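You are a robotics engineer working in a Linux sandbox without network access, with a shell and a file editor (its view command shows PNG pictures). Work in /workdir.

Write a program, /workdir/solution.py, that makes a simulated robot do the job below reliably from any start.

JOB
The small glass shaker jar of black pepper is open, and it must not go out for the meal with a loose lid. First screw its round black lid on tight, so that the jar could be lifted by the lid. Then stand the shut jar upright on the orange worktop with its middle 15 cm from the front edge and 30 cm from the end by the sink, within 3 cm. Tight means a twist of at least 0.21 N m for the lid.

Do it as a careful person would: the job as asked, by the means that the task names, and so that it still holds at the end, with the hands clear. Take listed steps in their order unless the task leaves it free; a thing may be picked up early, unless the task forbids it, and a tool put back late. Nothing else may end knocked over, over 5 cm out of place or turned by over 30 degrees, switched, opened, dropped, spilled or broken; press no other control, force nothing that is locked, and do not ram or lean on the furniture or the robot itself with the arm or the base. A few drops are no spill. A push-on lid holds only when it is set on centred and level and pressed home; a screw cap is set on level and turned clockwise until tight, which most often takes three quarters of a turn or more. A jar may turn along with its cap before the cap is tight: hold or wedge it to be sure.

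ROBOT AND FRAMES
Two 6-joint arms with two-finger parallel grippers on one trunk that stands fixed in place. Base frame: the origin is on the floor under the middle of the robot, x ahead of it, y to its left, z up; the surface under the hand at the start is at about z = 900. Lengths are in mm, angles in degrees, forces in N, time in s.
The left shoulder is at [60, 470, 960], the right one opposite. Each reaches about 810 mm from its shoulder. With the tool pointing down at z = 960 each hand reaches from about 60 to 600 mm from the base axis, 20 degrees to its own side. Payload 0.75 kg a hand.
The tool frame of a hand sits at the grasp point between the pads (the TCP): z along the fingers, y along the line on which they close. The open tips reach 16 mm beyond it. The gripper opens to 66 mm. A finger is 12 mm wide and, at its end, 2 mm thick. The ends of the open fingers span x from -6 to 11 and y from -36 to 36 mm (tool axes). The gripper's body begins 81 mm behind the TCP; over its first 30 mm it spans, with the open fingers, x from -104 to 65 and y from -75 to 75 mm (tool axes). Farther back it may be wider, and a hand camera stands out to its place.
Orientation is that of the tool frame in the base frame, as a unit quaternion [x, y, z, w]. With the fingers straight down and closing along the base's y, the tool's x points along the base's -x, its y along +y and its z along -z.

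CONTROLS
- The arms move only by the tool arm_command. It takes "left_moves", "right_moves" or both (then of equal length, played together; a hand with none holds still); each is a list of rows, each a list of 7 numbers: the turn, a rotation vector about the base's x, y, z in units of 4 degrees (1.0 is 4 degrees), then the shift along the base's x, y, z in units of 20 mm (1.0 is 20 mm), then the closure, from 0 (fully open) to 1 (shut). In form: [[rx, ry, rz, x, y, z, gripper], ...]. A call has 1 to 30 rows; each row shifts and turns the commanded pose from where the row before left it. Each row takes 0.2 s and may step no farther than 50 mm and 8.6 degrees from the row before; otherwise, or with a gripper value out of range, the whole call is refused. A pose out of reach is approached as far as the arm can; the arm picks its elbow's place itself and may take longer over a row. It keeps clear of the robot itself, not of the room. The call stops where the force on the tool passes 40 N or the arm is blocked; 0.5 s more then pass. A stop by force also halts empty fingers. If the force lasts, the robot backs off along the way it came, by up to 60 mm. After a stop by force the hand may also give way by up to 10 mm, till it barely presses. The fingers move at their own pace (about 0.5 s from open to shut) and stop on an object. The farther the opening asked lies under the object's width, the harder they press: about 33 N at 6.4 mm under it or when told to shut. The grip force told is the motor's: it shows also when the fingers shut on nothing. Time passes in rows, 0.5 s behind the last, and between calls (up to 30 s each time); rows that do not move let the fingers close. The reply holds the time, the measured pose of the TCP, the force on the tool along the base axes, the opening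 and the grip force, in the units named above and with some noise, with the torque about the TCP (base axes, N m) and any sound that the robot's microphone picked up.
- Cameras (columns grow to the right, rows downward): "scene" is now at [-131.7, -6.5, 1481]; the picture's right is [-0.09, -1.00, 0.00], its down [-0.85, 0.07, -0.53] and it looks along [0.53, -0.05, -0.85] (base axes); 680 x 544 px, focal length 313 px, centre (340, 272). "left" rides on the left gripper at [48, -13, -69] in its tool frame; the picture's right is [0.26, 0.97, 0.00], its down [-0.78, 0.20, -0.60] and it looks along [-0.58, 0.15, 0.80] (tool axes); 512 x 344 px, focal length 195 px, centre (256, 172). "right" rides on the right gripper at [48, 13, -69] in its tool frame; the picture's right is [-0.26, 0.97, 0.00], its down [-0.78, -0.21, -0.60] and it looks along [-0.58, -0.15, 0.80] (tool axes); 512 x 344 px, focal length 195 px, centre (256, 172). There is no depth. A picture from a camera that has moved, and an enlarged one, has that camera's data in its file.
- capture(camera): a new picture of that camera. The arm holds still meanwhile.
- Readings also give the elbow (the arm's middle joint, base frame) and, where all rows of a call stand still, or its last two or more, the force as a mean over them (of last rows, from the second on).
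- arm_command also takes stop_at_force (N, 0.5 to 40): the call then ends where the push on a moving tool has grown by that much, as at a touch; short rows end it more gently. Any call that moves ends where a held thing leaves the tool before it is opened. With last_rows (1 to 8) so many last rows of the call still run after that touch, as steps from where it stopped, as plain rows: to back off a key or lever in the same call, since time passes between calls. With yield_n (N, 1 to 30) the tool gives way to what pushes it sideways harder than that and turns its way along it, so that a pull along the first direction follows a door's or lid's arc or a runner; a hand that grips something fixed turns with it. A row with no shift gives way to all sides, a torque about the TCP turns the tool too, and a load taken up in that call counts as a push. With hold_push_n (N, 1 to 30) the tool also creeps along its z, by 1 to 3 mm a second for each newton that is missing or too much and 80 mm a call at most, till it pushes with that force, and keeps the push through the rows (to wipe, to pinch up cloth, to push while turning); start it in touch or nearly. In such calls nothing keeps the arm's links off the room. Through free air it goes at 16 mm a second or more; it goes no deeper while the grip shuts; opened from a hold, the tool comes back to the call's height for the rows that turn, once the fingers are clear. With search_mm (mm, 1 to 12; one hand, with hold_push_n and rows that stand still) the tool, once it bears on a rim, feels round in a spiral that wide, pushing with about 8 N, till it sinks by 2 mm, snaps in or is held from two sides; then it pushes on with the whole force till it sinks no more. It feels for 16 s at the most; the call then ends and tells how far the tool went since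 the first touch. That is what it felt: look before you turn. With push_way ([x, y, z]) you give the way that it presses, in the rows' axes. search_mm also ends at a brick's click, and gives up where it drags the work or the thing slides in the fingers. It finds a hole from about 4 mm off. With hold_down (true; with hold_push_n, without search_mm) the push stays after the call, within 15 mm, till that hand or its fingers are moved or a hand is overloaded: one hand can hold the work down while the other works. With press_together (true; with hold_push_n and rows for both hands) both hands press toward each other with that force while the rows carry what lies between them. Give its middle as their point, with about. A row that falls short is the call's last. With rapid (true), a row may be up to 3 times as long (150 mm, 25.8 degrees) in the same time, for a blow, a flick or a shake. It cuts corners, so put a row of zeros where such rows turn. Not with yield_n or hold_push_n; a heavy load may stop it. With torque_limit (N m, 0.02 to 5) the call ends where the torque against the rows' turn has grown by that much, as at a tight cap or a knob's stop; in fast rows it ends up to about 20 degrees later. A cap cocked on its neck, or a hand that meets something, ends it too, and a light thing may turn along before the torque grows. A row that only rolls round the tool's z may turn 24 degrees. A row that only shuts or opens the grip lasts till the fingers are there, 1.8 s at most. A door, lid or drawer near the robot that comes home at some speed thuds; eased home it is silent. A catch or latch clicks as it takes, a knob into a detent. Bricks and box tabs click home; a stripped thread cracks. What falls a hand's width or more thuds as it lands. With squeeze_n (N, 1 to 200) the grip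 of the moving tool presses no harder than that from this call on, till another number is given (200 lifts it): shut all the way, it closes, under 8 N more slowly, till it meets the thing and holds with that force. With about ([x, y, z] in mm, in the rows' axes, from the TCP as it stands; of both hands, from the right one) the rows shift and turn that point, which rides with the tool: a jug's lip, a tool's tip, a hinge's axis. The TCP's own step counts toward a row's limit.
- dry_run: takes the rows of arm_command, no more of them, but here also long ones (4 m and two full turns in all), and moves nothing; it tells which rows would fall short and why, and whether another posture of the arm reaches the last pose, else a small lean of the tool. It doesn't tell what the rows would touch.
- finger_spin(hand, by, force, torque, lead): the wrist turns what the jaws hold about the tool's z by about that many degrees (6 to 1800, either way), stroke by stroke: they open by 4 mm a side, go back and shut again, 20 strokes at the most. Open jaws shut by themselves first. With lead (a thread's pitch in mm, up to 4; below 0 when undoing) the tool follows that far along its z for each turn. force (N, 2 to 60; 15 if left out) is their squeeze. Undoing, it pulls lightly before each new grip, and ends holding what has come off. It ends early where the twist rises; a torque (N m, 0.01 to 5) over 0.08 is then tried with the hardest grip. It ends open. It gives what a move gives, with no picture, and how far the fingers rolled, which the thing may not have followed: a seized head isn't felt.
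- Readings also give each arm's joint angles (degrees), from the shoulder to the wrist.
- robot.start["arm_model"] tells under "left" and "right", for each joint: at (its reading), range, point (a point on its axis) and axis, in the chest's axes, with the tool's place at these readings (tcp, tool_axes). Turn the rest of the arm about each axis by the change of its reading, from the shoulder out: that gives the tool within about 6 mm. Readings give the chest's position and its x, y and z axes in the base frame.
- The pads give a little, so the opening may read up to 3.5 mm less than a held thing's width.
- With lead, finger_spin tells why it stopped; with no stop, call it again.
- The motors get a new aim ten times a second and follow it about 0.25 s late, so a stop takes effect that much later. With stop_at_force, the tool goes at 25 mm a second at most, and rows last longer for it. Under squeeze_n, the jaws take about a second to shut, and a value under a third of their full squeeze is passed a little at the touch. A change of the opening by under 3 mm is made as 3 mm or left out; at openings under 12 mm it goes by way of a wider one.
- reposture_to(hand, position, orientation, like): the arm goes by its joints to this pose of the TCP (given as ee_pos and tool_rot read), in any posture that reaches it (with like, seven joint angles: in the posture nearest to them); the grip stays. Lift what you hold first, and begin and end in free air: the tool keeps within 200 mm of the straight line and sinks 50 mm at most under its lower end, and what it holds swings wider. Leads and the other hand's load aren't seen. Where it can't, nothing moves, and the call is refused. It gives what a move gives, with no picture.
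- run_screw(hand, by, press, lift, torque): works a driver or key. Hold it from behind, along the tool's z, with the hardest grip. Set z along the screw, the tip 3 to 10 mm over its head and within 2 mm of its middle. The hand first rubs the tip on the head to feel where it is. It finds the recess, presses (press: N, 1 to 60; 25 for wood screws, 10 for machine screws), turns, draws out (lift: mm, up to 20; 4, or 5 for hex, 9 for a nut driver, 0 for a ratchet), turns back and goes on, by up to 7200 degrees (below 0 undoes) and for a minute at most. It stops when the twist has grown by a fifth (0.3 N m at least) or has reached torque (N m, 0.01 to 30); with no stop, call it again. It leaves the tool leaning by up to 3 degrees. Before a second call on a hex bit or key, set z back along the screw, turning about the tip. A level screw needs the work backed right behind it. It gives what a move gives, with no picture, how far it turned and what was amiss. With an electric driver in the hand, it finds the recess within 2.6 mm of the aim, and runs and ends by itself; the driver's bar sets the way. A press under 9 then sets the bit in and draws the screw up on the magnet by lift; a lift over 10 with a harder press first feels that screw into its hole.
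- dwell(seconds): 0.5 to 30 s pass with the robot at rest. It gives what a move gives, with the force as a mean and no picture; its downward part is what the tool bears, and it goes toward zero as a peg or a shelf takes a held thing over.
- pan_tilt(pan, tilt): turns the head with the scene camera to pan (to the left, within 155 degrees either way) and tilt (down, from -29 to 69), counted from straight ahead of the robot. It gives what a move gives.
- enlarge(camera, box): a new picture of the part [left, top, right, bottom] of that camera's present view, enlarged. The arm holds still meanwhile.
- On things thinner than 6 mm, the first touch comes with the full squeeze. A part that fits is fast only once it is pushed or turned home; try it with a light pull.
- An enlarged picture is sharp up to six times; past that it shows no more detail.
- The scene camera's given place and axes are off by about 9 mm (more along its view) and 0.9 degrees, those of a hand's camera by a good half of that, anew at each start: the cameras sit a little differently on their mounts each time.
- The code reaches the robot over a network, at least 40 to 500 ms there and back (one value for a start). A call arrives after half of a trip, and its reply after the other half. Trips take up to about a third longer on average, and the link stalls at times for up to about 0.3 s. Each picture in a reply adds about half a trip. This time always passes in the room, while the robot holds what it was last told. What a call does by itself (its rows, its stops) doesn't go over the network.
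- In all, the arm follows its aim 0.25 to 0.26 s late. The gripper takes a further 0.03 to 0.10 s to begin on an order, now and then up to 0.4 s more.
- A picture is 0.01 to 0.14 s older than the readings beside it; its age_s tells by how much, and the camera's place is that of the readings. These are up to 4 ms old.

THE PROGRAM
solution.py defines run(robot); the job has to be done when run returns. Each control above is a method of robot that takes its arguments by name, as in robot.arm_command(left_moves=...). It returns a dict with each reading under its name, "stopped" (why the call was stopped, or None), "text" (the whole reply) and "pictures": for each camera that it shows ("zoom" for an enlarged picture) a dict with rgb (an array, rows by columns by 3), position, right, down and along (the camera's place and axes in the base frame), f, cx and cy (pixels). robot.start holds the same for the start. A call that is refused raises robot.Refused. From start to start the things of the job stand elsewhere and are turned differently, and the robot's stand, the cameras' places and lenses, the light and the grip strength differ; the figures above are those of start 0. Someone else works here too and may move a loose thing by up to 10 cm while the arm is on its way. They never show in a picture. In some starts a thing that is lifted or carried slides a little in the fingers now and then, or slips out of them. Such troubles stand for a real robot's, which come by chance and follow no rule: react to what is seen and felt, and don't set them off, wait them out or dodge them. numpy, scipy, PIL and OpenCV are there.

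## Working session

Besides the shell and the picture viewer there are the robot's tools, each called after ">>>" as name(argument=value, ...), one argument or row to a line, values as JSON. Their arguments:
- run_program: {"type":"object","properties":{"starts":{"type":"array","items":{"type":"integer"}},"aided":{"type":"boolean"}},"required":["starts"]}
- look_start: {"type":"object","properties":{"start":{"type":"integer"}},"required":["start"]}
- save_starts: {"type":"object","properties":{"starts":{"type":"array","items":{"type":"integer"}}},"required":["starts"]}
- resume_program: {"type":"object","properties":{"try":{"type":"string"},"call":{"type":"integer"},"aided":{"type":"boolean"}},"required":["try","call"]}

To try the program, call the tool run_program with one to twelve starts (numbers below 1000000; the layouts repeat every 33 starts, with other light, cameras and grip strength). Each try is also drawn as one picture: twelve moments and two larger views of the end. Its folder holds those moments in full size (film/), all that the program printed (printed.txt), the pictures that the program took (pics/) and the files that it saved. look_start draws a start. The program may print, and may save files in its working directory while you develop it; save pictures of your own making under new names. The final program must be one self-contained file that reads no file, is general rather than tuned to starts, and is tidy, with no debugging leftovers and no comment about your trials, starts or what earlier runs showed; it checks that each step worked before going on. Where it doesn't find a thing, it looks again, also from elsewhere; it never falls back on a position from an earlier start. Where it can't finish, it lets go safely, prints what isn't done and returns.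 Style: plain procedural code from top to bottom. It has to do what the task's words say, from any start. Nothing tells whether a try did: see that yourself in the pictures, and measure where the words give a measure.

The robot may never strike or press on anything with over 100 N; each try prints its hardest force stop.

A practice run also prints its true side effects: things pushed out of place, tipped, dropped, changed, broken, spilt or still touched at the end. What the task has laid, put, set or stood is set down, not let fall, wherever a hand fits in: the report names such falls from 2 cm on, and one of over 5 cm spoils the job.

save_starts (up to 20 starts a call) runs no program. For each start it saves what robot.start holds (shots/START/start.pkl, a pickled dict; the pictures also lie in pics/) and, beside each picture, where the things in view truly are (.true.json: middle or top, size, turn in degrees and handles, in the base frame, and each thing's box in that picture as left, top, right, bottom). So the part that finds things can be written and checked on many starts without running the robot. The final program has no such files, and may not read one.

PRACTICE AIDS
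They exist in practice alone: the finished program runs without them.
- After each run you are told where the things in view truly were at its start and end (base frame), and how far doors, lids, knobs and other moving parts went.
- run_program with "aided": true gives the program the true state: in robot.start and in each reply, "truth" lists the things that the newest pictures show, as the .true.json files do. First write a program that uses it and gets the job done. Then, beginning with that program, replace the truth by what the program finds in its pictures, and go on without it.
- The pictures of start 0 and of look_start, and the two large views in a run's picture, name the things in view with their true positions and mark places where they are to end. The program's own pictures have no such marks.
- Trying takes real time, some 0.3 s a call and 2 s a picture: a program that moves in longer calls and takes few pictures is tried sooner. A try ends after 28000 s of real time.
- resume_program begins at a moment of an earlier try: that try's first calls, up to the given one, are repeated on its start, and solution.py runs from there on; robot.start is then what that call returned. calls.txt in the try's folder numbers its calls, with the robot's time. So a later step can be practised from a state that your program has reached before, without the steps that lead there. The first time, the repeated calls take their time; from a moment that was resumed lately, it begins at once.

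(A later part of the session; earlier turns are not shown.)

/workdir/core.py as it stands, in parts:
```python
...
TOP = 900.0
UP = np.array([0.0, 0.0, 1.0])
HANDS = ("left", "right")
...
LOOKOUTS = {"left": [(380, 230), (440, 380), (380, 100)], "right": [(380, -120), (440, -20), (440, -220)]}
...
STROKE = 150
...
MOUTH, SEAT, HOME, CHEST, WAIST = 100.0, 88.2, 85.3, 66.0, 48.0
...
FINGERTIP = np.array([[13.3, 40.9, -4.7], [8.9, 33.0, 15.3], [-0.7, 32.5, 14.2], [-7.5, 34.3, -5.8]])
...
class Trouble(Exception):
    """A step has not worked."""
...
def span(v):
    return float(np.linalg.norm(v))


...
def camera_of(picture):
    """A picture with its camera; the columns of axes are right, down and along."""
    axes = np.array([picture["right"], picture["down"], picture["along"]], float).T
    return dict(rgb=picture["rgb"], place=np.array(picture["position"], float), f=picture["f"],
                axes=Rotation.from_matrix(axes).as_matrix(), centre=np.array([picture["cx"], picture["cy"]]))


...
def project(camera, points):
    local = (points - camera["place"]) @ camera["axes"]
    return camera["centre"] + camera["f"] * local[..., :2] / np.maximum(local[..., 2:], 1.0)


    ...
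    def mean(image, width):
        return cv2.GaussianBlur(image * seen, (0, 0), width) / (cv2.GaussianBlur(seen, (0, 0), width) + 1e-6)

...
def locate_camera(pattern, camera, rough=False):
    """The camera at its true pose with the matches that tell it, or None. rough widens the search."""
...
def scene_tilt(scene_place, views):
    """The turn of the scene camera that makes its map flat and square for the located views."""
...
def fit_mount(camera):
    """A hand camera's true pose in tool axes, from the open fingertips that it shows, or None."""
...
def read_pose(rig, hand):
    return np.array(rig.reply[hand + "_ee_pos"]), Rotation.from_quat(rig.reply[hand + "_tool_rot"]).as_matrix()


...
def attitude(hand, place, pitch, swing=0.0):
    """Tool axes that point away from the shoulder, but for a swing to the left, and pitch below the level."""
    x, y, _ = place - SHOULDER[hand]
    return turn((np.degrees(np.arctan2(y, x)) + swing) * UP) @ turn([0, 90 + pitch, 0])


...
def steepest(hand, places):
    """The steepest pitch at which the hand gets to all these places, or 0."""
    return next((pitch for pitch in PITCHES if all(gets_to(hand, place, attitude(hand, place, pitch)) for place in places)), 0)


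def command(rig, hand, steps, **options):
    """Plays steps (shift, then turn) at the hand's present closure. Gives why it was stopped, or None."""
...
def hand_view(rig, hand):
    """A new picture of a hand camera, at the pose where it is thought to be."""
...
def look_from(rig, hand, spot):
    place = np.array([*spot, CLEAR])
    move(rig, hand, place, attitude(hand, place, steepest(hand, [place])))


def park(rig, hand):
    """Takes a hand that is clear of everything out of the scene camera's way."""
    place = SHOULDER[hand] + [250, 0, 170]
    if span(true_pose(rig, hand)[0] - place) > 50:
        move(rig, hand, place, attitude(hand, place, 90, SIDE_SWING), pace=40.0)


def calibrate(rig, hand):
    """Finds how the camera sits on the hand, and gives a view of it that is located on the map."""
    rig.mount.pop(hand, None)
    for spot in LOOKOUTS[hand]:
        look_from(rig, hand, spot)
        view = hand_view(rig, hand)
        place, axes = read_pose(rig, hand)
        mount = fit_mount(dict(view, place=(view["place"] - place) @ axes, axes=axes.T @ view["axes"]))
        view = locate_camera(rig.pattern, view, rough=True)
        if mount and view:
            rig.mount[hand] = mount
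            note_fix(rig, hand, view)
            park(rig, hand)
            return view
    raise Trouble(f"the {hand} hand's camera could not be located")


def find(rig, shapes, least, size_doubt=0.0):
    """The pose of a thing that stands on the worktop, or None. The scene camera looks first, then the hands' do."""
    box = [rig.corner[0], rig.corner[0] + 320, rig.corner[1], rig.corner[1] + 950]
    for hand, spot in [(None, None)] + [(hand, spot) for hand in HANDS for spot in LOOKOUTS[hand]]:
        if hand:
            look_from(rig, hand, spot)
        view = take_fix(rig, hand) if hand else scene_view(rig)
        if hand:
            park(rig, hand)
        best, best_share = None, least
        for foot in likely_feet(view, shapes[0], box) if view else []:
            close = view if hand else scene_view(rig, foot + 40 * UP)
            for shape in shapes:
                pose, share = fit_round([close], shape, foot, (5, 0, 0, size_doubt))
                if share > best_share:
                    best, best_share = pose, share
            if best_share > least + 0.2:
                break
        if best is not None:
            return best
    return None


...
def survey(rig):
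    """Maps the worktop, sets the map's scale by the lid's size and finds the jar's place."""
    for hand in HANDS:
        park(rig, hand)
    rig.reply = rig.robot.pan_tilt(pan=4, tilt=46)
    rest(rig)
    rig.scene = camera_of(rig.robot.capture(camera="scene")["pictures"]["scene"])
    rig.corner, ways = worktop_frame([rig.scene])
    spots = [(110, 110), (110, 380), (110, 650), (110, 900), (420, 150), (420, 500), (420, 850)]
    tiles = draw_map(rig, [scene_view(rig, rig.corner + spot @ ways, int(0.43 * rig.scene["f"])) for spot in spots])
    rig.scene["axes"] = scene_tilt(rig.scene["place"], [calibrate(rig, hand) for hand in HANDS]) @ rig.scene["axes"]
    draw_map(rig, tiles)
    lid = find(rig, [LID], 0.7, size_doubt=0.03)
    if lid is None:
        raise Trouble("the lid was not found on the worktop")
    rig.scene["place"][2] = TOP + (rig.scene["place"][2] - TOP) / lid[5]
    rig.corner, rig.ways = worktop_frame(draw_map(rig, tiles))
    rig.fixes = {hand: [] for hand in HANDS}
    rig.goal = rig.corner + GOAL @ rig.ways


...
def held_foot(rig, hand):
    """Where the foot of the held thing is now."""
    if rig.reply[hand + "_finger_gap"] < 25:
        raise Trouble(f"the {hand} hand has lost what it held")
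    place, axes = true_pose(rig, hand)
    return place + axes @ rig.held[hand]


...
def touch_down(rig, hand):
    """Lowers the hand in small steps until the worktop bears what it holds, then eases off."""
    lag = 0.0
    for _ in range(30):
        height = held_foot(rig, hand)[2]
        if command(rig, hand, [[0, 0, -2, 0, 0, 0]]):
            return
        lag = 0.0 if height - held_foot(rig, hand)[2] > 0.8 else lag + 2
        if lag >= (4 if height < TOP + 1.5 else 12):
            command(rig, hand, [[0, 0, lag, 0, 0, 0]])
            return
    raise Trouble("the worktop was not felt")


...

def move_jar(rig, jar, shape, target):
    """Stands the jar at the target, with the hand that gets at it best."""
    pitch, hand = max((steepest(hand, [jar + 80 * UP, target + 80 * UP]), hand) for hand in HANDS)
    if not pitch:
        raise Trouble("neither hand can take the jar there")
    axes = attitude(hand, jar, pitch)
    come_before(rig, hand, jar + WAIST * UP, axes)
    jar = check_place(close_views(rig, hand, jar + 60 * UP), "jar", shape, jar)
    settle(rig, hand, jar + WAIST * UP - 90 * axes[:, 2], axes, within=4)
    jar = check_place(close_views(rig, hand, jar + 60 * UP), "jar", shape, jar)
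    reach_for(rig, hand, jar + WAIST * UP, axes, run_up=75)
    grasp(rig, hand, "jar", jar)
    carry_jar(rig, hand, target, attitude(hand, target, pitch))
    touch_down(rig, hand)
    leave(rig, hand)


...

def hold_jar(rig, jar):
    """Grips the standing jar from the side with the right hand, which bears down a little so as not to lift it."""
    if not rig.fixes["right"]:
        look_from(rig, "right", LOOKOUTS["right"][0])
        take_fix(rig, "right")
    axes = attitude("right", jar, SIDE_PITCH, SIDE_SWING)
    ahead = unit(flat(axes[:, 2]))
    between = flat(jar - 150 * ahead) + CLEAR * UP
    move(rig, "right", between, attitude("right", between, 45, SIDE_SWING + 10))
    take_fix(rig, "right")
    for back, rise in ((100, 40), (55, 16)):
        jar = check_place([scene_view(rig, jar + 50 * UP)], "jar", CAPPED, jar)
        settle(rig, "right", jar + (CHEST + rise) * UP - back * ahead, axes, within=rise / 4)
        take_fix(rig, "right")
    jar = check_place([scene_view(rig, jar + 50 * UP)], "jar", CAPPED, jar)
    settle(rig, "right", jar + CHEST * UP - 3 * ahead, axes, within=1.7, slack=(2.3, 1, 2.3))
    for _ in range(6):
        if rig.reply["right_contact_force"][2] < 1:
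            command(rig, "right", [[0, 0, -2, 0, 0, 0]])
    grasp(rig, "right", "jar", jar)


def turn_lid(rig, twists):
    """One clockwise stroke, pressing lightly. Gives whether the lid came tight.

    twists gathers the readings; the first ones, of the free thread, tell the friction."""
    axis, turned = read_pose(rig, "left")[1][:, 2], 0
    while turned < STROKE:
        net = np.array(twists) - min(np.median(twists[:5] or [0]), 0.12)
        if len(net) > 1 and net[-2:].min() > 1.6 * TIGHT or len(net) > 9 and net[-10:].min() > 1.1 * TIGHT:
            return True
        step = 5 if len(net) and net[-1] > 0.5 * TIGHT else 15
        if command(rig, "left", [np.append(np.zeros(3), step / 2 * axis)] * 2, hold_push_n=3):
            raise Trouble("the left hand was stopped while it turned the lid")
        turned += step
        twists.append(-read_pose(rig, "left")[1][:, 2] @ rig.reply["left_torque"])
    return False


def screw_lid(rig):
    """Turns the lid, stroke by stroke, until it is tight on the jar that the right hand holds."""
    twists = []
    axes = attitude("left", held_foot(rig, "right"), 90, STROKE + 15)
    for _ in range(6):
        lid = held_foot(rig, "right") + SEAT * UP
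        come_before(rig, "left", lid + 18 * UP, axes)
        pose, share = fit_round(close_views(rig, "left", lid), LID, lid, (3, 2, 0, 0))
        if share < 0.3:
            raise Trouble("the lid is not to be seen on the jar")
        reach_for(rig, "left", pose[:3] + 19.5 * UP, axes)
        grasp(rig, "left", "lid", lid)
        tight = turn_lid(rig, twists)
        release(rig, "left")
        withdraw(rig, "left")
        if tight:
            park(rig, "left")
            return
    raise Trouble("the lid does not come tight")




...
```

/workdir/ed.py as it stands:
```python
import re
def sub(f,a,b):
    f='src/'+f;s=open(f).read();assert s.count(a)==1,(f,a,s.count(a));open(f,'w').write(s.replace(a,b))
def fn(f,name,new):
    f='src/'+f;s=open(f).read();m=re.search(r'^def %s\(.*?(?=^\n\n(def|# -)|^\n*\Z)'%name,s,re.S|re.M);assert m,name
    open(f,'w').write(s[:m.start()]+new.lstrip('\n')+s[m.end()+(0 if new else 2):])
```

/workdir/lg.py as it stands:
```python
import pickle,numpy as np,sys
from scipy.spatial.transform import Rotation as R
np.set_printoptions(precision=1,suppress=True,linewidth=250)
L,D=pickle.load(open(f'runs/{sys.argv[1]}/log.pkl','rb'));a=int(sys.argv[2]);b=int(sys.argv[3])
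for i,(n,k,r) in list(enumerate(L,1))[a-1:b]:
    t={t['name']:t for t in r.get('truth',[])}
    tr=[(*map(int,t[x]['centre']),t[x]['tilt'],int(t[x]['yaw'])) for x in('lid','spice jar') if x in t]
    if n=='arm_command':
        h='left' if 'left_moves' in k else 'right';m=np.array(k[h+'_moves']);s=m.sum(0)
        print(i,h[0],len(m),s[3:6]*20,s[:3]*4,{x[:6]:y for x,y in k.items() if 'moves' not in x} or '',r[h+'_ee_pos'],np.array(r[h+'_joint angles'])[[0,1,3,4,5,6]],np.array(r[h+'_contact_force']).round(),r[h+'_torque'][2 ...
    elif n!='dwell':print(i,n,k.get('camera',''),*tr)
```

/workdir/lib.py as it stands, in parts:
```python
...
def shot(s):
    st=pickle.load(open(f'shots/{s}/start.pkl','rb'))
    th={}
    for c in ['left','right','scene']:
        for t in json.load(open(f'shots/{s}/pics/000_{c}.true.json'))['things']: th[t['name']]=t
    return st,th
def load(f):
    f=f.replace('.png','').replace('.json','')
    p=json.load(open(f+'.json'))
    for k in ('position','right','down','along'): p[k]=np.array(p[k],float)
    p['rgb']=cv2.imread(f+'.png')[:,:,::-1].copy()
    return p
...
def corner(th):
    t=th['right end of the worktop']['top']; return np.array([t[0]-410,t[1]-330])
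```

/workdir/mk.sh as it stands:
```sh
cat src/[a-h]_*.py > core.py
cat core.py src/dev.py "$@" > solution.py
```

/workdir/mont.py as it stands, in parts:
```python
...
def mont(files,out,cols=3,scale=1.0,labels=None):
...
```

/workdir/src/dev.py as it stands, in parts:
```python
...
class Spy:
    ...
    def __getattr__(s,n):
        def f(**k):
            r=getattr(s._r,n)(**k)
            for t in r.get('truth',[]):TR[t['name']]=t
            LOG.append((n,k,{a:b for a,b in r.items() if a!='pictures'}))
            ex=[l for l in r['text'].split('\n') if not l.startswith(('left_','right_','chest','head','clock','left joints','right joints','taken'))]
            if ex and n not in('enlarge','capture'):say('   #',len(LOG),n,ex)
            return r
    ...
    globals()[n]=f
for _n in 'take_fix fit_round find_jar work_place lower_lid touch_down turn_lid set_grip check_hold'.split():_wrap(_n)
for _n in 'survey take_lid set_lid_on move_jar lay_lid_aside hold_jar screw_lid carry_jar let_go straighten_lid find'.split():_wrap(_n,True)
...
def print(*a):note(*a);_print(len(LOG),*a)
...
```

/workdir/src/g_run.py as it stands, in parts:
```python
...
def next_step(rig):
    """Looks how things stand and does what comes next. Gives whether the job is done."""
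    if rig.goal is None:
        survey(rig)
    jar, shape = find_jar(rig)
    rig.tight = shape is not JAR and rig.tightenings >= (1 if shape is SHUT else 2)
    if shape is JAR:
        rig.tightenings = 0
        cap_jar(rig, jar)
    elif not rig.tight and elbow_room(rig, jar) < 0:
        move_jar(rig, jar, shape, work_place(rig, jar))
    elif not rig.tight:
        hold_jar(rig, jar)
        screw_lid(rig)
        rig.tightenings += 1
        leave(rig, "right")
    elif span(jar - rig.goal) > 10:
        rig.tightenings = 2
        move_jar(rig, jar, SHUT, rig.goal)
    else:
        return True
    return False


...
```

```bash
cd /workdir && cat mont.py && python3 - <<'E'
from lib import *
from core import *
L,D=pickle.load(open('runs/027_start13/log.pkl','rb'))
ims=[];lab=[]
for n,h in((17,'left'),(22,'right'),(26,'right'),(29,'right')):
    p=load(f'runs/027_start13/pics/{n:03d}_{h}');v=camera_of(p)
    k=max(i for i in range(n+1) if h+'_ee_pos' in L[i][2] and np.linalg.norm(np.array(L[i][2][h+'_ee_pos'])-v['place'])<90)
    r=L[k][2];place=np.array(r[h+'_ee_pos']);axes=Rot.from_quat(r[h+'_tool_rot']).as_matrix()
    c=dict(v, place=(v["place"] - place) @ axes, axes=axes.T @ v["axes"])
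    m=fit_mount(c);print(n,k,c['place'],c['f'],m and m['place'])
    im=v['rgb'][:,:,::-1].copy()
    for cam,col in((c,(255,0,0)),(m,(0,255,0))):
        if cam:
            for s in(-1,1):cv2.polylines(im,[project(cam,FINGERTIP*[1,s,1]).astype(np.int32)],False,col)
    ims.append(im);lab.append(str(n))
mont(ims,'v/a.png',2,1.2,lab)
E
python3 lg.py 027_start12 192 204 | cut -c1-250;  python3 lg.py 027_start12 240 277 | cut -c1-250
```

```text
import sys,cv2,numpy as np
def mont(files,out,cols=3,scale=1.0,labels=None):
    ims=[cv2.imread(f) if isinstance(f,str) else f for f in files]
    h=max(i.shape[0] for i in ims);w=max(i.shape[1] for i in ims)
    rows=(len(ims)+cols-1)//cols
    M=np.zeros((rows*h,cols*w,3),np.uint8)
    for k,i in enumerate(ims):
        i=i.copy()
        if labels: cv2.putText(i,str(labels[k]),(5,20),0,0.6,(0,255,255),2)
        M[k//cols*h:k//cols*h+i.shape[0],k%cols*w:k%cols*w+i.shape[1]]=i
    if scale!=1: M=cv2.resize(M,None,fx=scale,fy=scale,interpolation=cv2.INTER_AREA if scale<1 else cv2.INTER_CUBIC)
    cv2.imwrite(out,M)
if __name__=='__main__':
    mont(sys.argv[4:],sys.argv[1],int(sys.argv[2]),float(sys.argv[3]),[f.split('/')[-3]+'/'+f.split('/')[-1] if f.count('/')>1 else f for f in sys.argv[4:]])
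17 13 [ 47.11 -12.41 -69.44] 194.9 [ 48.11 -10.89 -69.32]
22 17 [ 48.09  11.87 -68.65] 194.9 None
26 20 [ 48.27  12.05 -69.17] 194.9 None
29 28 [ 47.4   12.29 -67.61] 194.9 None
192 r 1 [-6.7  1.  -5.2] [-0.5  0.1  0.3]  [426.2, 173.9, 936.4] [60.4 53.3 46.  -0.6 23.2 -1.9] [13. 23.  3.] 0.03 65.9 (423, 176, 995, 0, -69) (423, 176, 950, 0, -64) 
193 r 1 [ 6.3 -2.2  9. ] [ 0.3 -0.  -0.3]  [429.2, 172.8, 941.2] [60.1 53.4 44.6  0.6 24.8 -3.3] [-6. -9. -4.] -0.02 65.9 (423, 176, 995, 0, -69) (423, 176, 950, 0, -64) 
194 r 1 [-6.   1.4 -5.8] [-0.  -0.1  0.1]  [427.3, 173.4, 938.3] [60.3 53.3 45.6  0.1 23.6 -2.6] [15. 24.  2.] 0.0 65.9 (423, 176, 995, 0, -69) (423, 176, 950, 0, -64) 
195 r 3 [0. 0. 0.] [0. 0. 0.] {'squeez': 10} [425.9, 172.9, 934.8] [60.4 53.2 46.2  0.  23.3 -2.7] [11. 19. -0.] 0.02 42.2 (421, 177, 995, 0, -69) (421, 177, 950, 0, -65) 
196 r 3 [0. 0. 0.] [0. 0. 0.] {'squeez': 200} [425.8, 172.9, 934.7] [60.4 53.2 46.3  0.  23.3 -2.7] [11. 20.  1.] 0.01 41.4 (421, 177, 995, 0, -69) (421, 177, 950, 0, -65) 
197 r 4 [ 1.6  0.5 20. ] [ 0.3 -0.1 -0.1]  [426.3, 173.7, 943.9] [60.4 53.3 44.   0.  26.1 -2.5] [ -7. -13.  -9.] 0.0 41.4 (422, 178, 1004, 1, -69) (422, 178, 959, 1, -65) 
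199 capture right (422, 178, 1005, 0, -69) (422, 178, 960, 0, -65)
200 enlarge scene (422, 178, 1005, 0, -69) (422, 178, 961, 0, -65)
201 r 7 [  8.7 -68.6  -2. ] [ 0.2 -0.5 -4.7]  [428.6, 163.0, 940.9] [59.8 51.  48.8 -0.6 23.9 -1.7] [-17. -30.  -3.] 0.0 41.4 (425, 167, 1000, 1, -70) (424, 167, 956, 1, -66) stopped in row 3 (right hand): the force on the tool passed its limit at 40
202 l 3 [0. 0. 0.] [0. 0. 0.] {'squeez': 200} [308.4, 463.5, 1137.3] [  0.8 -20.1  95.6   0.9 103.   28.1] [ 1.  1. -0.] 0.0 47.0 (424, 168, 1000, 1, -70) (424, 167, 956, 1, -66) 
203 l 3 [0. 0. 0.] [0. 0. 0.] {'squeez': 200} [308.3, 463.5, 1137.2] [  0.8 -20.1  95.7   0.9 103.1  28.1] [ 0.  0. -1.] -0.01 65.9 (424, 168, 1000, 1, -70) (424, 168, 956, 1, -66) 
204 r 1 [ 0.  0. -2.] [0. 0. 0.]  [428.6, 163.7, 940.8] [59.9 51.1 48.5 -0.5 24.  -1.8] [-4. -7.  2.] 0.02 41.4 (424, 168, 1000, 1, -70) (424, 168, 956, 1, -66) 
240 r 4 [-1.   1.1 30.5] [ 1.  -0.6  0.1]  [431.2, 168.5, 947.6] [59.9 52.4 44.9 -0.2 25.9 -2.2] [-11. -17.  -6.] 0.0 41.1 (426, 171, 1002, 1, -70) (425, 170, 958, 1, -66) 
242 capture right (426, 171, 1003, 1, -70) (426, 171, 959, 1, -66)
243 enlarge scene (426, 171, 1004, 1, -70) (426, 171, 959, 1, -66)
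244 r 7 [  4.4 -66.2   0.1] [ 0.4 -0.4 -4.3]  [434.1, 105.1, 942.2] [57.5 39.6 70.  -8.  14.1  5.9] [16. 26. -5.] -0.11 41.1 (428, 108, 997, 0, -74) (428, 107, 952, 0, -70) 
246 capture right (428, 107, 996, 0, -74) (428, 107, 952, 0, -70)
247 enlarge scene (428, 107, 997, 0, -74) (428, 107, 952, 0, -70)
248 r 4 [-0.1 -1.7 12.6] [ 0.9 -0.5 -0.1]  [436.1, 102.7, 954.9] [57.2 38.3 70.6 -6.9 13.6  5. ] [15. 24. -4.] -0.11 41.1 (429, 104, 1009, 1, -74) (430, 105, 965, 1, -70) 
249 r 7 [  3.1 -63.4  -0.4] [ 0.  -0.1 -4.2]  [437.7, 40.3, 961.1] [ 54.4  28.3  87.1 -22.4   7.1  21. ] [12. 20. -6.] -0.19 41.1 (429, 43, 1015, 1, -78) (430, 43, 970, 1, -73) 
251 capture right (429, 42, 1015, 1, -78) (430, 43, 970, 1, -73)
252 enlarge scene (429, 42, 1015, 1, -78) (430, 43, 970, 1, -73)
253 r 7 [  9.8 -65.   -8.1] [-0.1 -0.1 -4.8]  [449.8, -24.6, 959.1] [ 49.8  21.3  99.6 -77.9   3.2  77.1] [ 11.  14. -10.] -0.21 41.1 (439, -21, 1009, 1, -82) (438, -21, 964, 1, -78) 
255 capture right (438, -21, 1009, 1, -82) (438, -21, 964, 1, -77)
256 enlarge scene (438, -21, 1009, 1, -82) (438, -21, 964, 1, -77)
257 r 7 [  7.  -65.6  -1.8] [ 0.5 -1.4 -4.9]  [454.4, -89.5, 958.7] [  45.1   14.5  111.5 -151.7    6.5  150.2] [13. 14. -6.] 0.13 41.1 (443, -90, 1001, 1, -87) (442, -91, 956, 1, -83) 
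259 capture right (443, -91, 1001, 1, -87) (442, -92, 956, 1, -83)
260 enlarge scene (443, -92, 1001, 1, -87) (442, -92, 956, 1, -83)
261 r 6 [  6.9 -58.1   5.9] [ 1.6 -1.2 -3.2]  [463.5, -145.1, 968.9] [  39.1    8.9  118.9 -175.2    9.6  172.4] [13. 13. -5.] 0.01 41.1 (452, -149, 1010, 1, -91) (453, -149, 966, 1, -87) 
263 capture right (452, -149, 1010, 1, -91) (453, -150, 966, 1, -87)
264 enlarge scene (452, -150, 1010, 1, -91) (453, -150, 966, 1, -87)
265 r 1 [ 0.  0. -2.] [0. 0. 0.]  [463.3, -146.5, 968.8] [  39.     8.7  119.3 -176.2   10.   173.3] [13. 12. -4.] 0.01 41.1 (452, -151, 1010, 1, -91) (453, -151, 966, 1, -87) 
266 r 1 [ 0.  0. -2.] [0. 0. 0.]  [463.8, -146.8, 969.7] [  39.     8.7  119.4 -176.    10.5  173.3] [10.  8. -2.] 0.1 41.1 (452, -151, 1011, 2, -91) (453, -151, 966, 2, -87) 
267 r 1 [ 0.  0. -2.] [0. 0. 0.]  [463.8, -147.1, 969.7] [  39.     8.7  119.6 -175.8   10.8  173.1] [12.  8. -1.] 0.07 41.1 (452, -151, 1011, 2, -92) (453, -151, 966, 2, -87) 
268 r 1 [ 0.  0. -2.] [0. 0. 0.]  [463.7, -147.5, 969.8] [  39.     8.7  119.8 -175.8   11.2  173.1] [ 8.  8. -0.] -0.01 41.1 (452, -152, 1011, 2, -92) (453, -151, 966, 2, -87) 
269 r 1 [ 0.  0. -2.] [0. 0. 0.]  [463.3, -147.7, 969.6] [  39.     8.6  120.  -176.    11.6  173.3] [8. 7. 2.] -0.04 41.1 (451, -152, 1011, 2, -91) (453, -152, 966, 2, -87) 
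270 r 1 [ 0.  0. -2.] [0. 0. 0.]  [463.4, -147.5, 970.2] [  38.9    8.6  120.  -176.3   11.9  173.5] [6. 6. 3.] -0.05 41.1 (451, -152, 1011, 2, -91) (453, -151, 967, 2, -87) 
271 r 1 [ 0.  0. 12.] [0. 0. 0.]  [460.7, -149.0, 964.8] [  39.     8.7  120.1 -176.2   10.2  173.3] [  0.   2. -13.] -0.05 41.1 (450, -153, 1006, 1, -91) (450, -153, 961, 1, -87) 
272 r 3 [0. 0. 0.] [0. 0. 0.] {'squeez': 200} [461.8, -149.9, 966.4] [  38.9    8.5  120.  -174.5   10.1  172.2] [  1.  -1. -11.] 0.04 47.0 (451, -154, 995, 1, -88) (450, -154, 950, 1, -83) 
273 r 3 [0. 0. 0.] [0. 0. 0.] {'squeez': 200} [462.4, -149.7, 967.3] [  38.9    8.5  119.9 -173.9   10.1  171.4] [ -0.  -1. -11.] 0.04 65.9 (449, -154, 995, 0, -88) (449, -154, 950, 0, -83) 
274 r 6 [-41.5 -31.2  30.1] [0.  0.  0.1]  [424.1, -177.2, 1007.3] [  39.2   -3.9  127.4 -170.     6.6  167.3] [14.  9. -4.] -0.04 65.9 (449, -154, 995, 0, -88) (449, -154, 950, 0, -83) 
275 r 3 [ 0.8 -3.3 83.8] [-0.2  0.4 -0.6]  [422.1, -178.7, 1026.1] [  39.1   -6.4  125.6 -160.9    1.8  158.2] [ -1.   3. -11.] -0.12 65.9 (449, -154, 995, 0, -88) (449, -154, 950, 0, -83) 
276 r 9 [-106.7 -293.4  108.6] [-32.1  51.1 -15.4]  [422.1, -179.0, 1028.6] [  39.    -6.7  125.5 -159.3    1.7  156.8] [ 1.  4. -9.] -0.12 65.9 (449, -154, 995, 0, -88) (449, -154, 950, 0, -83) 
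277 capture scene (449, -154, 995, 0, -88) (449, -154, 950, 0, -83)
```

View /workdir/v/a.png

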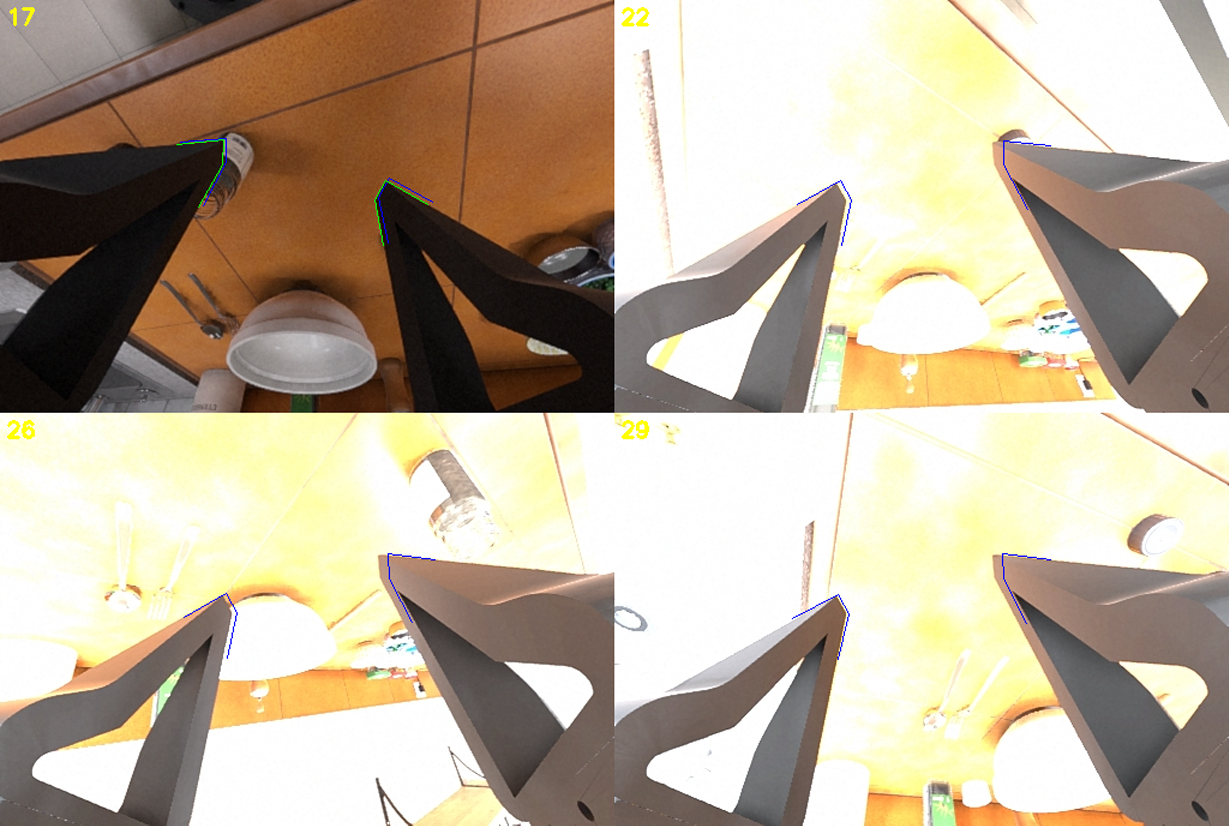

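```bash
cd /workdir && python3 - <<'E'
from lib import *
for h in ('right','left'):
    ims=[];lab=[]
    for s in range(40):
        st,th=shot(s);im=st['pictures'][h]['rgb'];ims.append(cv2.resize(im[:,:,::-1],None,fx=0.4,fy=0.4,interpolation=cv2.INTER_AREA));lab.append(f'{s} {im.mean():.0f}')
    mont(ims,f'v/{h}.png',8,1,lab)
mont([f'runs/027_start13/pics/000_{h}.png' for h in('left','right','scene')],'v/a.png',3,0.7)
E
```

```text
(no output)
```

View /workdir/v/right.png

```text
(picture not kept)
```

View /workdir/v/left.png

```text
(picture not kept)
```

>>> save_starts(
  starts=[46,79,112,145,178,211,40,41,42,43,44,45,47,48,49,50,51,52,53,54],
)

```text
shots/46: start.pkl, pics/000_scene.true.json, pics/000_right.true.json, pics/000_left.true.json
shots/79: start.pkl, pics/000_scene.true.json, pics/000_right.true.json, pics/000_left.true.json
shots/112: start.pkl, pics/000_scene.true.json, pics/000_right.true.json, pics/000_left.true.json
shots/145: start.pkl, pics/000_scene.true.json, pics/000_right.true.json, pics/000_left.true.json
shots/178: start.pkl, pics/000_scene.true.json, pics/000_right.true.json, pics/000_left.true.json
shots/211: start.pkl, pics/000_scene.true.json, pics/000_right.true.json, pics/000_left.true.json
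shots/40: start.pkl, pics/000_scene.true.json, pics/000_right.true.json, pics/000_left.true.json
shots/41: start.pkl, pics/000_scene.true.json, pics/000_right.true.json, pics/000_left.true.json
shots/42: start.pkl, pics/000_scene.true.json, pics/000_right.true.json, pics/000_left.true.json
shots/43: start.pkl, pics/000_scene.true.json, pics/000_right.true.json, pics/000_left.true.json
shots/44: start.pkl, pics/000_scene.true.json, pics/000_right.true.json, pics/000_left.true.json
shots/45: start.pkl, pics/000_scene.true.json, pics/000_right.true.json, pics/000_left.true.json
shots/47: start.pkl, pics/000_scene.true.json, pics/000_right.true.json, pics/000_left.true.json
shots/48: start.pkl, pics/000_scene.true.json, pics/000_right.true.json, pics/000_left.true.json
shots/49: start.pkl, pics/000_scene.true.json, pics/000_right.true.json, pics/000_left.true.json
shots/50: start.pkl, pics/000_scene.true.json, pics/000_right.true.json, pics/000_left.true.json
shots/51: start.pkl, pics/000_scene.true.json, pics/000_right.true.json, pics/000_left.true.json
shots/52: start.pkl, pics/000_scene.true.json, pics/000_right.true.json, pics/000_left.true.json
shots/53: start.pkl, pics/000_scene.true.json, pics/000_right.true.json, pics/000_left.true.json
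shots/54: start.pkl, pics/000_scene.true.json, pics/000_right.true.json, pics/000_left.true.json
```

```bash
cd /workdir && cat > t19.py <<'E'
from lib import *
for s in sorted(map(int,os.listdir('shots'))):
    if s<40:continue
    st,th=shot(s);print(s,[int(st['pictures'][h]['rgb'].mean()) for h in('left','right','scene')],end='; ')
E
python3 t19.py
```

```text
40 [80, 96, 108]; 41 [84, 68, 79]; 42 [73, 81, 94]; 43 [82, 83, 93]; 44 [95, 96, 103]; 45 [86, 80, 81]; 46 [103, 96, 107]; 47 [74, 112, 97]; 48 [65, 74, 79]; 49 [73, 72, 70]; 50 [74, 84, 82]; 51 [73, 83, 83]; 52 [69, 91, 87]; 53 [104, 96, 103]; 54 [82, 74, 90]; 79 [84, 103, 83]; 112 [82, 80, 84]; 145 [84, 88, 86]; 178 [71, 76, 83]; 211 [74, 74, 97]; 
```

>>> save_starts(
  starts=[55,56,57,58,59,60,61,62,63,64,65,66,67,68,69,70,71,72,73,74],
)

```text
shots/55: start.pkl, pics/000_scene.true.json, pics/000_right.true.json, pics/000_left.true.json
shots/56: start.pkl, pics/000_scene.true.json, pics/000_right.true.json, pics/000_left.true.json
shots/57: start.pkl, pics/000_scene.true.json, pics/000_right.true.json, pics/000_left.true.json
shots/58: start.pkl, pics/000_scene.true.json, pics/000_right.true.json, pics/000_left.true.json
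shots/59: start.pkl, pics/000_scene.true.json, pics/000_right.true.json, pics/000_left.true.json
shots/60: start.pkl, pics/000_scene.true.json, pics/000_right.true.json, pics/000_left.true.json
shots/61: start.pkl, pics/000_scene.true.json, pics/000_right.true.json, pics/000_left.true.json
shots/62: start.pkl, pics/000_scene.true.json, pics/000_right.true.json, pics/000_left.true.json
shots/63: start.pkl, pics/000_scene.true.json, pics/000_right.true.json, pics/000_left.true.json
shots/64: start.pkl, pics/000_scene.true.json, pics/000_right.true.json, pics/000_left.true.json
shots/65: start.pkl, pics/000_scene.true.json, pics/000_right.true.json, pics/000_left.true.json
shots/66: start.pkl, pics/000_scene.true.json, pics/000_right.true.json, pics/000_left.true.json
shots/67: start.pkl, pics/000_scene.true.json, pics/000_right.true.json, pics/000_left.true.json
shots/68: start.pkl, pics/000_scene.true.json, pics/000_right.true.json, pics/000_left.true.json
shots/69: start.pkl, pics/000_scene.true.json, pics/000_right.true.json, pics/000_left.true.json
shots/70: start.pkl, pics/000_scene.true.json, pics/000_right.true.json, pics/000_left.true.json
shots/71: start.pkl, pics/000_scene.true.json, pics/000_right.true.json, pics/000_left.true.json
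shots/72: start.pkl, pics/000_scene.true.json, pics/000_right.true.json, pics/000_left.true.json
shots/73: start.pkl, pics/000_scene.true.json, pics/000_right.true.json, pics/000_left.true.json
shots/74: start.pkl, pics/000_scene.true.json, pics/000_right.true.json, pics/000_left.true.json
```

>>> save_starts(
  starts=[75,76,77,78,80,81,82,83,84,85,86,87,88,89,90,91,92,93,94,95],
)

```text
shots/75: start.pkl, pics/000_scene.true.json, pics/000_right.true.json, pics/000_left.true.json
shots/76: start.pkl, pics/000_scene.true.json, pics/000_right.true.json, pics/000_left.true.json
shots/77: start.pkl, pics/000_scene.true.json, pics/000_right.true.json, pics/000_left.true.json
shots/78: start.pkl, pics/000_scene.true.json, pics/000_right.true.json, pics/000_left.true.json
shots/80: start.pkl, pics/000_scene.true.json, pics/000_right.true.json, pics/000_left.true.json
shots/81: start.pkl, pics/000_scene.true.json, pics/000_right.true.json, pics/000_left.true.json
shots/82: start.pkl, pics/000_scene.true.json, pics/000_right.true.json, pics/000_left.true.json
shots/83: start.pkl, pics/000_scene.true.json, pics/000_right.true.json, pics/000_left.true.json
shots/84: start.pkl, pics/000_scene.true.json, pics/000_right.true.json, pics/000_left.true.json
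shots/85: start.pkl, pics/000_scene.true.json, pics/000_right.true.json, pics/000_left.true.json
shots/86: start.pkl, pics/000_scene.true.json, pics/000_right.true.json, pics/000_left.true.json
shots/87: start.pkl, pics/000_scene.true.json, pics/000_right.true.json, pics/000_left.true.json
shots/88: start.pkl, pics/000_scene.true.json, pics/000_right.true.json, pics/000_left.true.json
shots/89: start.pkl, pics/000_scene.true.json, pics/000_right.true.json, pics/000_left.true.json
shots/90: start.pkl, pics/000_scene.true.json, pics/000_right.true.json, pics/000_left.true.json
shots/91: start.pkl, pics/000_scene.true.json, pics/000_right.true.json, pics/000_left.true.json
shots/92: start.pkl, pics/000_scene.true.json, pics/000_right.true.json, pics/000_left.true.json
shots/93: start.pkl, pics/000_scene.true.json, pics/000_right.true.json, pics/000_left.true.json
shots/94: start.pkl, pics/000_scene.true.json, pics/000_right.true.json, pics/000_left.true.json
shots/95: start.pkl, pics/000_scene.true.json, pics/000_right.true.json, pics/000_left.true.json
```

```bash
cd /workdir && python3 - <<'E'
from lib import *
M={s:[int(shot(s)[0]['pictures'][h]['rgb'].mean()) for h in('left','right','scene')] for s in sorted(map(int,os.listdir('shots')))}
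A=np.array(list(M.values()));print(len(A),np.sort(A,0)[:4].T,np.sort(A,0)[-4:].T)
print({s:m for s,m in M.items() if max(m)>115 or min(m)<55})
print([(s,(corner(shot(s)[1])+[150,300]).astype(int).tolist()) for s in range(33)])
for s in (13,46,79,112,145):print(s,[shot(s)[1][k]['centre'] for k in('lid','spice jar')])
for d in sorted(glob.glob('runs/02[4-7]*')):
    L,D=pickle.load(open(d+'/log.pkl','rb'));P={}
    for i,(n,k,r) in enumerate(L):
        names=[t['name'] for t in r.get('truth',[])]
        for t in r.get('truth',[]):
            if 'centre' in t and t['name'] not in('lid','spice jar','olive','anchovy fillet','gherkin piece'):P.setdefault(t['name'],[]).append(t['centre'])
    m={k:np.ptp(v,axis=0).max() for k,v in P.items() if np.ptp(v,axis=0).max()>4}
    if m:print(d,m)
E
```

```text
100 [[57 61 62 62]
 [56 63 64 64]
 [70 76 76 76]] [[103 104 107 113]
 [108 112 112 210]
 [109 110 110 111]]
{13: [70, 210, 97]}
[(0, [450, 0]), (1, [500, -100]), (2, [400, 0]), (3, [400, 0]), (4, [400, -50]), (5, [400, 50]), (6, [400, 0]), (7, [450, 0]), (8, [400, 0]), (9, [450, -150]), (10, [400, 0]), (11, [400, 0]), (12, [450, -150]), (13, [450, 0]), (14, [500, -100]), (15, [450, -50]), (16, [400, -200]), (17, [450, 50]), (18, [400, 0]), (19, [450, 0]), (20, [500, -100]), (21, [400, 0]), (22, [400, 0]), (23, [400, 0]), (24, [500, -100]), (25, [400, 0]), (26, [400, -50]), (27, [400, -50]), (28, [450, -50]), (29, [400, 0]), (30, [400, -200]), (31, [450, 50]), (32, [400, -50])]
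13 [[380.0, 19.0, 909.0], [404.0, 139.0, 950.0]]
46 [[380.0, 19.0, 909.0], [404.0, 139.0, 950.0]]
79 [[380.0, 19.0, 909.0], [404.0, 139.0, 950.0]]
112 [[380.0, 19.0, 909.0], [404.0, 139.0, 950.0]]
145 [[380.0, 19.0, 909.0], [404.0, 139.0, 950.0]]Traceback (most recent call last):
  File "<stdin>", line 8, in <module>
FileNotFoundError: [Errno 2] No such file or directory: 'runs/024_start30/log.pkl'
```

```bash
cd /workdir && python3 - <<'E'
from lib import *
for d in sorted(glob.glob('runs/02[5-7]*')):
    L,D=pickle.load(open(d+'/log.pkl','rb'));P={};out=[];T={}
    for i,(n,k,r) in enumerate(L):
        T.update({t['name']:t for t in r.get('truth',[])})
        for t in r.get('truth',[]):
            if 'centre' in t and t['name'] in('fork','spoon','wooden spoon','steel cup','mixing bowl','olive bowl'):P.setdefault(t['name'],[]).append(t['centre'])
        if n=='arm_command' and 'right_moves' in k and k.get('squeeze_n')==200 and 35<r['right_finger_gap']<45:
            A=Rot.from_quat(r['right_tool_rot']).as_matrix();e=(np.array(T['spice jar']['centre'])+[0,0,16 if A[2,2]>-0.3 else -2]-r['right_ee_pos'])@A
            out.append(('side' if A[2,2]>-0.3 else 'top',e.round(0)))
    m={k:np.ptp(v,axis=0).max() for k,v in P.items() if np.ptp(v,axis=0).max()>4}
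    print(d,m,*out)
E
```

```text
runs/025_start0 {} ('side', array([-1., -3.,  4.]))
runs/025_start21 {} ('side', array([-3., -4.,  1.]))
runs/025_start30 {}
runs/025_start9 {}
runs/026_start1 {}
runs/026_start12 {} ('side', array([ 1., -1., -0.])) ('side', array([ 1., -1.,  5.])) ('side', array([ 0., -1.,  2.])) ('side', array([-1., -1.,  2.])) ('side', array([ 2., -1.,  1.])) ('side', array([ 0., -1.,  1.])) ('side', array([ 1., -2.,  1.])) ('side', array([ 7., -1.,  1.])) ('side', array([ 3., -2.,  3.])) ('side', array([ 0., -1.,  1.])) ('side', array([-1., -1.,  2.])) ('side', array([-0., -2.,  2.])) ('side', array([-1., -1.,  3.])) ('side', array([ 0., -1.,  3.])) ('side', array([ 4., -2.,  2.]))
runs/026_start14 {} ('side', array([ 4., 12., 10.])) ('side', array([ 3., 13., 12.])) ('top', array([2., 0., 3.]))
runs/026_start16 {} ('side', array([14., 11.,  7.])) ('top', array([-3., 11.,  3.])) ('top', array([-3.,  6., -1.])) ('side', array([15., 11.,  6.])) ('top', array([-5.,  8.,  6.])) ('top', array([-2.,  5., -1.])) ('side', array([14., 12.,  6.])) ('top', array([-8.,  8.,  3.]))
runs/026_start17 {} ('side', array([ -1., -11.,  -4.]))
runs/026_start3 {} ('side', array([-2.,  8.,  5.]))
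runs/026_start30 {} ('side', array([ -6., -11.,  -1.]))
runs/026_start9 {} ('side', array([ 9., 10.,  7.])) ('side', array([ 7., 10.,  9.])) ('side', array([ 6., 10.,  8.])) ('top', array([-2.,  3.,  1.]))
runs/027_start1 {} ('side', array([ 1., -4.,  1.])) ('top', array([-4.,  2., -5.]))
runs/027_start11 {} ('side', array([-3., -3., -1.]))
runs/027_start12 {} ('side', array([ 2., -1., -1.])) ('top', array([-12.,   6.,  -6.])) ('top', array([-6.,  5., -5.]))
runs/027_start13 {}
runs/027_start2 {} ('side', array([  0., -11.,  -4.]))
runs/027_start30 {} ('side', array([ -6., -11.,  -2.])) ('top', array([ 3., -3., -1.]))
runs/027_start4 {} ('side', array([ 9., 13.,  7.])) ('top', array([-2.,  8.,  1.]))
runs/027_start5 {} ('side', array([-4.,  2.,  3.]))
runs/027_start6 {} ('side', array([-2., -7., -2.]))
```

```bash
cd /workdir && python3 - <<'E'
from ed import *
fn('f_steps.py','calibrate','''
def calibrate(rig, hand):
    """Finds how the camera sits on the hand. Gives a view of it that is located on the map, or None."""
    rig.mount.pop(hand, None)
    for spot in LOOKOUTS[hand]:
        look_from(rig, hand, spot)
        view = hand_view(rig, hand)
        place, axes = read_pose(rig, hand)
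        mount = fit_mount(dict(view, place=(view["place"] - place) @ axes, axes=axes.T @ view["axes"]))
        view = mount and locate_camera(rig.pattern, view, rough=True)
        if view:
            rig.mount[hand] = mount
            break
    park(rig, hand)
    return view
''')
sub('f_steps.py','for hand in HANDS for spot in LOOKOUTS[hand]]','for hand in rig.mount for spot in LOOKOUTS[hand]]')
sub('f_steps.py','''    rig.scene["axes"] = scene_tilt(rig.scene["place"], [calibrate(rig, hand) for hand in HANDS]) @ rig.scene["axes"]
''','''    views = [calibrate(rig, hand) for hand in HANDS]
    if "left" not in rig.mount:
        raise Trouble("the left hand's camera could not be located")
    rig.scene["axes"] = scene_tilt(rig.scene["place"], [view for view in views if view]) @ rig.scene["axes"]
''')
sub('f_steps.py','''        if lag >= (4 if height < TOP + 1.5 else 12):''','''        if lag >= np.interp(height - TOP, [1.5, 2.5, 8], [4, 12, 24]):''')
sub('f_steps.py','''    for _ in range(30):
        height''','''    for _ in range(40):
        height''')
sub('f_steps.py','''def move_jar(rig, jar, shape, target):
    """Stands the jar at the target, with the hand that gets at it best."""
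    pitch, hand = max((steepest(hand, [jar + 80 * UP, target + 80 * UP]), hand) for hand in HANDS)
''','''def plan_leg(rig, jar, target):
    """The pitch, the hand and the end of the jar's next leg: the target, or a stop if two legs are steeper than one."""
    def best(start, end):
        return max((steepest(hand, [start + 80 * UP, end + 80 * UP]), hand) for hand in rig.mount)

    def worth(stop):
        first, second = min(best(jar, stop)[0], 60), min(best(stop, target)[0], 60)
        return min(first, second), min(first, 50)

    stop = max((jar + share * (target - jar) for share in np.linspace(1, 0.2, 17)), key=worth)
    return *best(jar, stop), stop


def move_jar(rig, jar, shape, target):
    """Stands the jar at the target, or on the way there, with the hand that gets at it best."""
    pitch, hand, target = plan_leg(rig, jar, target)
''')
sub('f_steps.py','''        if command(rig, "left", [np.append(np.zeros(3), step / 2 * axis)] * 2, hold_push_n=3):''',
'''        if command(rig, "left", [np.append(np.zeros(3), step / 2 * axis)] * 2, hold_push_n=3 if "right" in rig.held else 22):''')
sub('f_steps.py','''One clockwise stroke, pressing lightly. Gives whether the lid came tight.

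    twists''','''One clockwise stroke. Gives whether the lid came tight.

    A jar that the right hand doesn't hold is pressed on the worktop, so that it can't turn along.
    twists''')
sub('f_steps.py','''def screw_lid(rig):
    """Turns the lid, stroke by stroke, until it is tight on the jar that the right hand holds."""''','''def screw_lid(rig, jar):
    """Turns the lid, stroke by stroke, until it is tight on the jar."""''')
sub('f_steps.py','attitude("left", held_foot(rig, "right"), 90, STROKE + 15)','attitude("left", jar, 90, STROKE + 15)')
sub('f_steps.py','''        lid = held_foot(rig, "right") + SEAT * UP''','''        lid = (held_foot(rig, "right") if "right" in rig.held else jar) + SEAT * UP''')
sub('g_run.py','''        hold_jar(rig, jar)
        screw_lid(rig)
''','''        if "right" in rig.mount:
            hold_jar(rig, jar)
        screw_lid(rig, jar)
''')
sub('dev.py',"find_jar work_place","find_jar work_place plan_leg")
sub('dev.py',"'taken'))","'taken','stops so far'))")
E
sh mk.sh; python3 - <<'E'
import sys,time;sys.path.insert(0,'/workdir')
from lib import *
from core import *
for hands in(HANDS,['left']):
  rig=SimpleNamespace(mount=hands)
  for g in[(500,-100),(450,-150),(400,-200),(450,-50),(400,-50),(450,0),(500,50)]:
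    for j in[(425,175),(310,215),(330,70)]:
        jar=np.array([*j,900.]);t=np.array([*g,900.]);o=[]
        for _ in range(4):
            p,h,jar=plan_leg(rig,jar,t);o.append(f'{p} {h[0]} {jar[:2].round()}')
            if span(jar-t)<10:break
        print(g,j,*o,end=' || ')
    print()
E
```

```text
(500, -100) (425, 175) 60 l [478. -18.] 60 r [ 500. -100.] || (500, -100) (310, 215) 60 l [462. -37.] 70 r [ 500. -100.] || (500, -100) (330, 70) 60 r [ 500. -100.] || 
(450, -150) (425, 175) 60 l [442. -52.] 70 r [ 450. -150.] || (450, -150) (310, 215) 60 l [415. -59.] 80 r [ 450. -150.] || (450, -150) (330, 70) 60 r [ 450. -150.] || 
(400, -200) (425, 175) 60 l [409. -69.] 80 r [ 400. -200.] || (400, -200) (310, 215) 60 l [378. -96.] 90 r [ 400. -200.] || (400, -200) (330, 70) 60 r [ 400. -200.] || 
(450, -50) (425, 175) 60 l [450. -50.] || (450, -50) (310, 215) 60 l [450. -50.] || (450, -50) (330, 70) 60 r [450. -50.] || 
(400, -50) (425, 175) 60 l [400. -50.] || (400, -50) (310, 215) 60 l [400. -50.] || (400, -50) (330, 70) 60 r [400. -50.] || 
(450, 0) (425, 175) 60 l [450.   0.] || (450, 0) (310, 215) 60 l [450.   0.] || (450, 0) (330, 70) 60 r [450.   0.] || 
(500, 50) (425, 175) 60 l [500.  50.] || (500, 50) (310, 215) 60 l [500.  50.] || (500, 50) (330, 70) 60 l [500.  50.] || 
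(500, -100) (425, 175) 50 l [492. -72.] 40 l [ 500. -100.] || (500, -100) (310, 215) 50 l [481. -68.] 50 l [488. -80.] 40 l [ 500. -100.] || (500, -100) (330, 70) 50 l [483. -83.] 40 l [ 500. -100.] || 
(450, -150) (425, 175) 50 l [ 446. -101.] 40 l [ 450. -145.] || (450, -150) (310, 215) 50 l [ 436. -114.] 40 l [ 448. -145.] || (450, -150) (330, 70) 50 l [ 432. -117.] 40 l [ 447. -145.] || 
(400, -200) (425, 175) 50 l [ 405. -125.] 40 l [ 402. -170.] 30 l [ 400. -200.] || (400, -200) (310, 215) 50 l [ 386. -138.] 40 l [ 395. -175.] 30 l [ 400. -200.] || (400, -200) (330, 70) 50 l [ 382. -132.] 40 l [ 394. -176.] 30 l [ 400. -200.] || 
(450, -50) (425, 175) 60 l [450. -50.] || (450, -50) (310, 215) 60 l [450. -50.] || (450, -50) (330, 70) 60 l [450. -50.] || 
(400, -50) (425, 175) 60 l [400. -50.] || (400, -50) (310, 215) 60 l [400. -50.] || (400, -50) (330, 70) 60 l [400. -50.] || 
(450, 0) (425, 175) 60 l [450.   0.] || (450, 0) (310, 215) 60 l [450.   0.] || (450, 0) (330, 70) 60 l [450.   0.] || 
(500, 50) (425, 175) 60 l [500.  50.] || (500, 50) (310, 215) 60 l [500.  50.] || (500, 50) (330, 70) 60 l [500.  50.] || 
```

```bash
cd /workdir && python3 - <<'E'
from ed import *
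sub('g_run.py','span(jar - rig.goal) > 10','span(jar - rig.goal) > 14')
E
sh mk.sh
```

```text
(no output)
```

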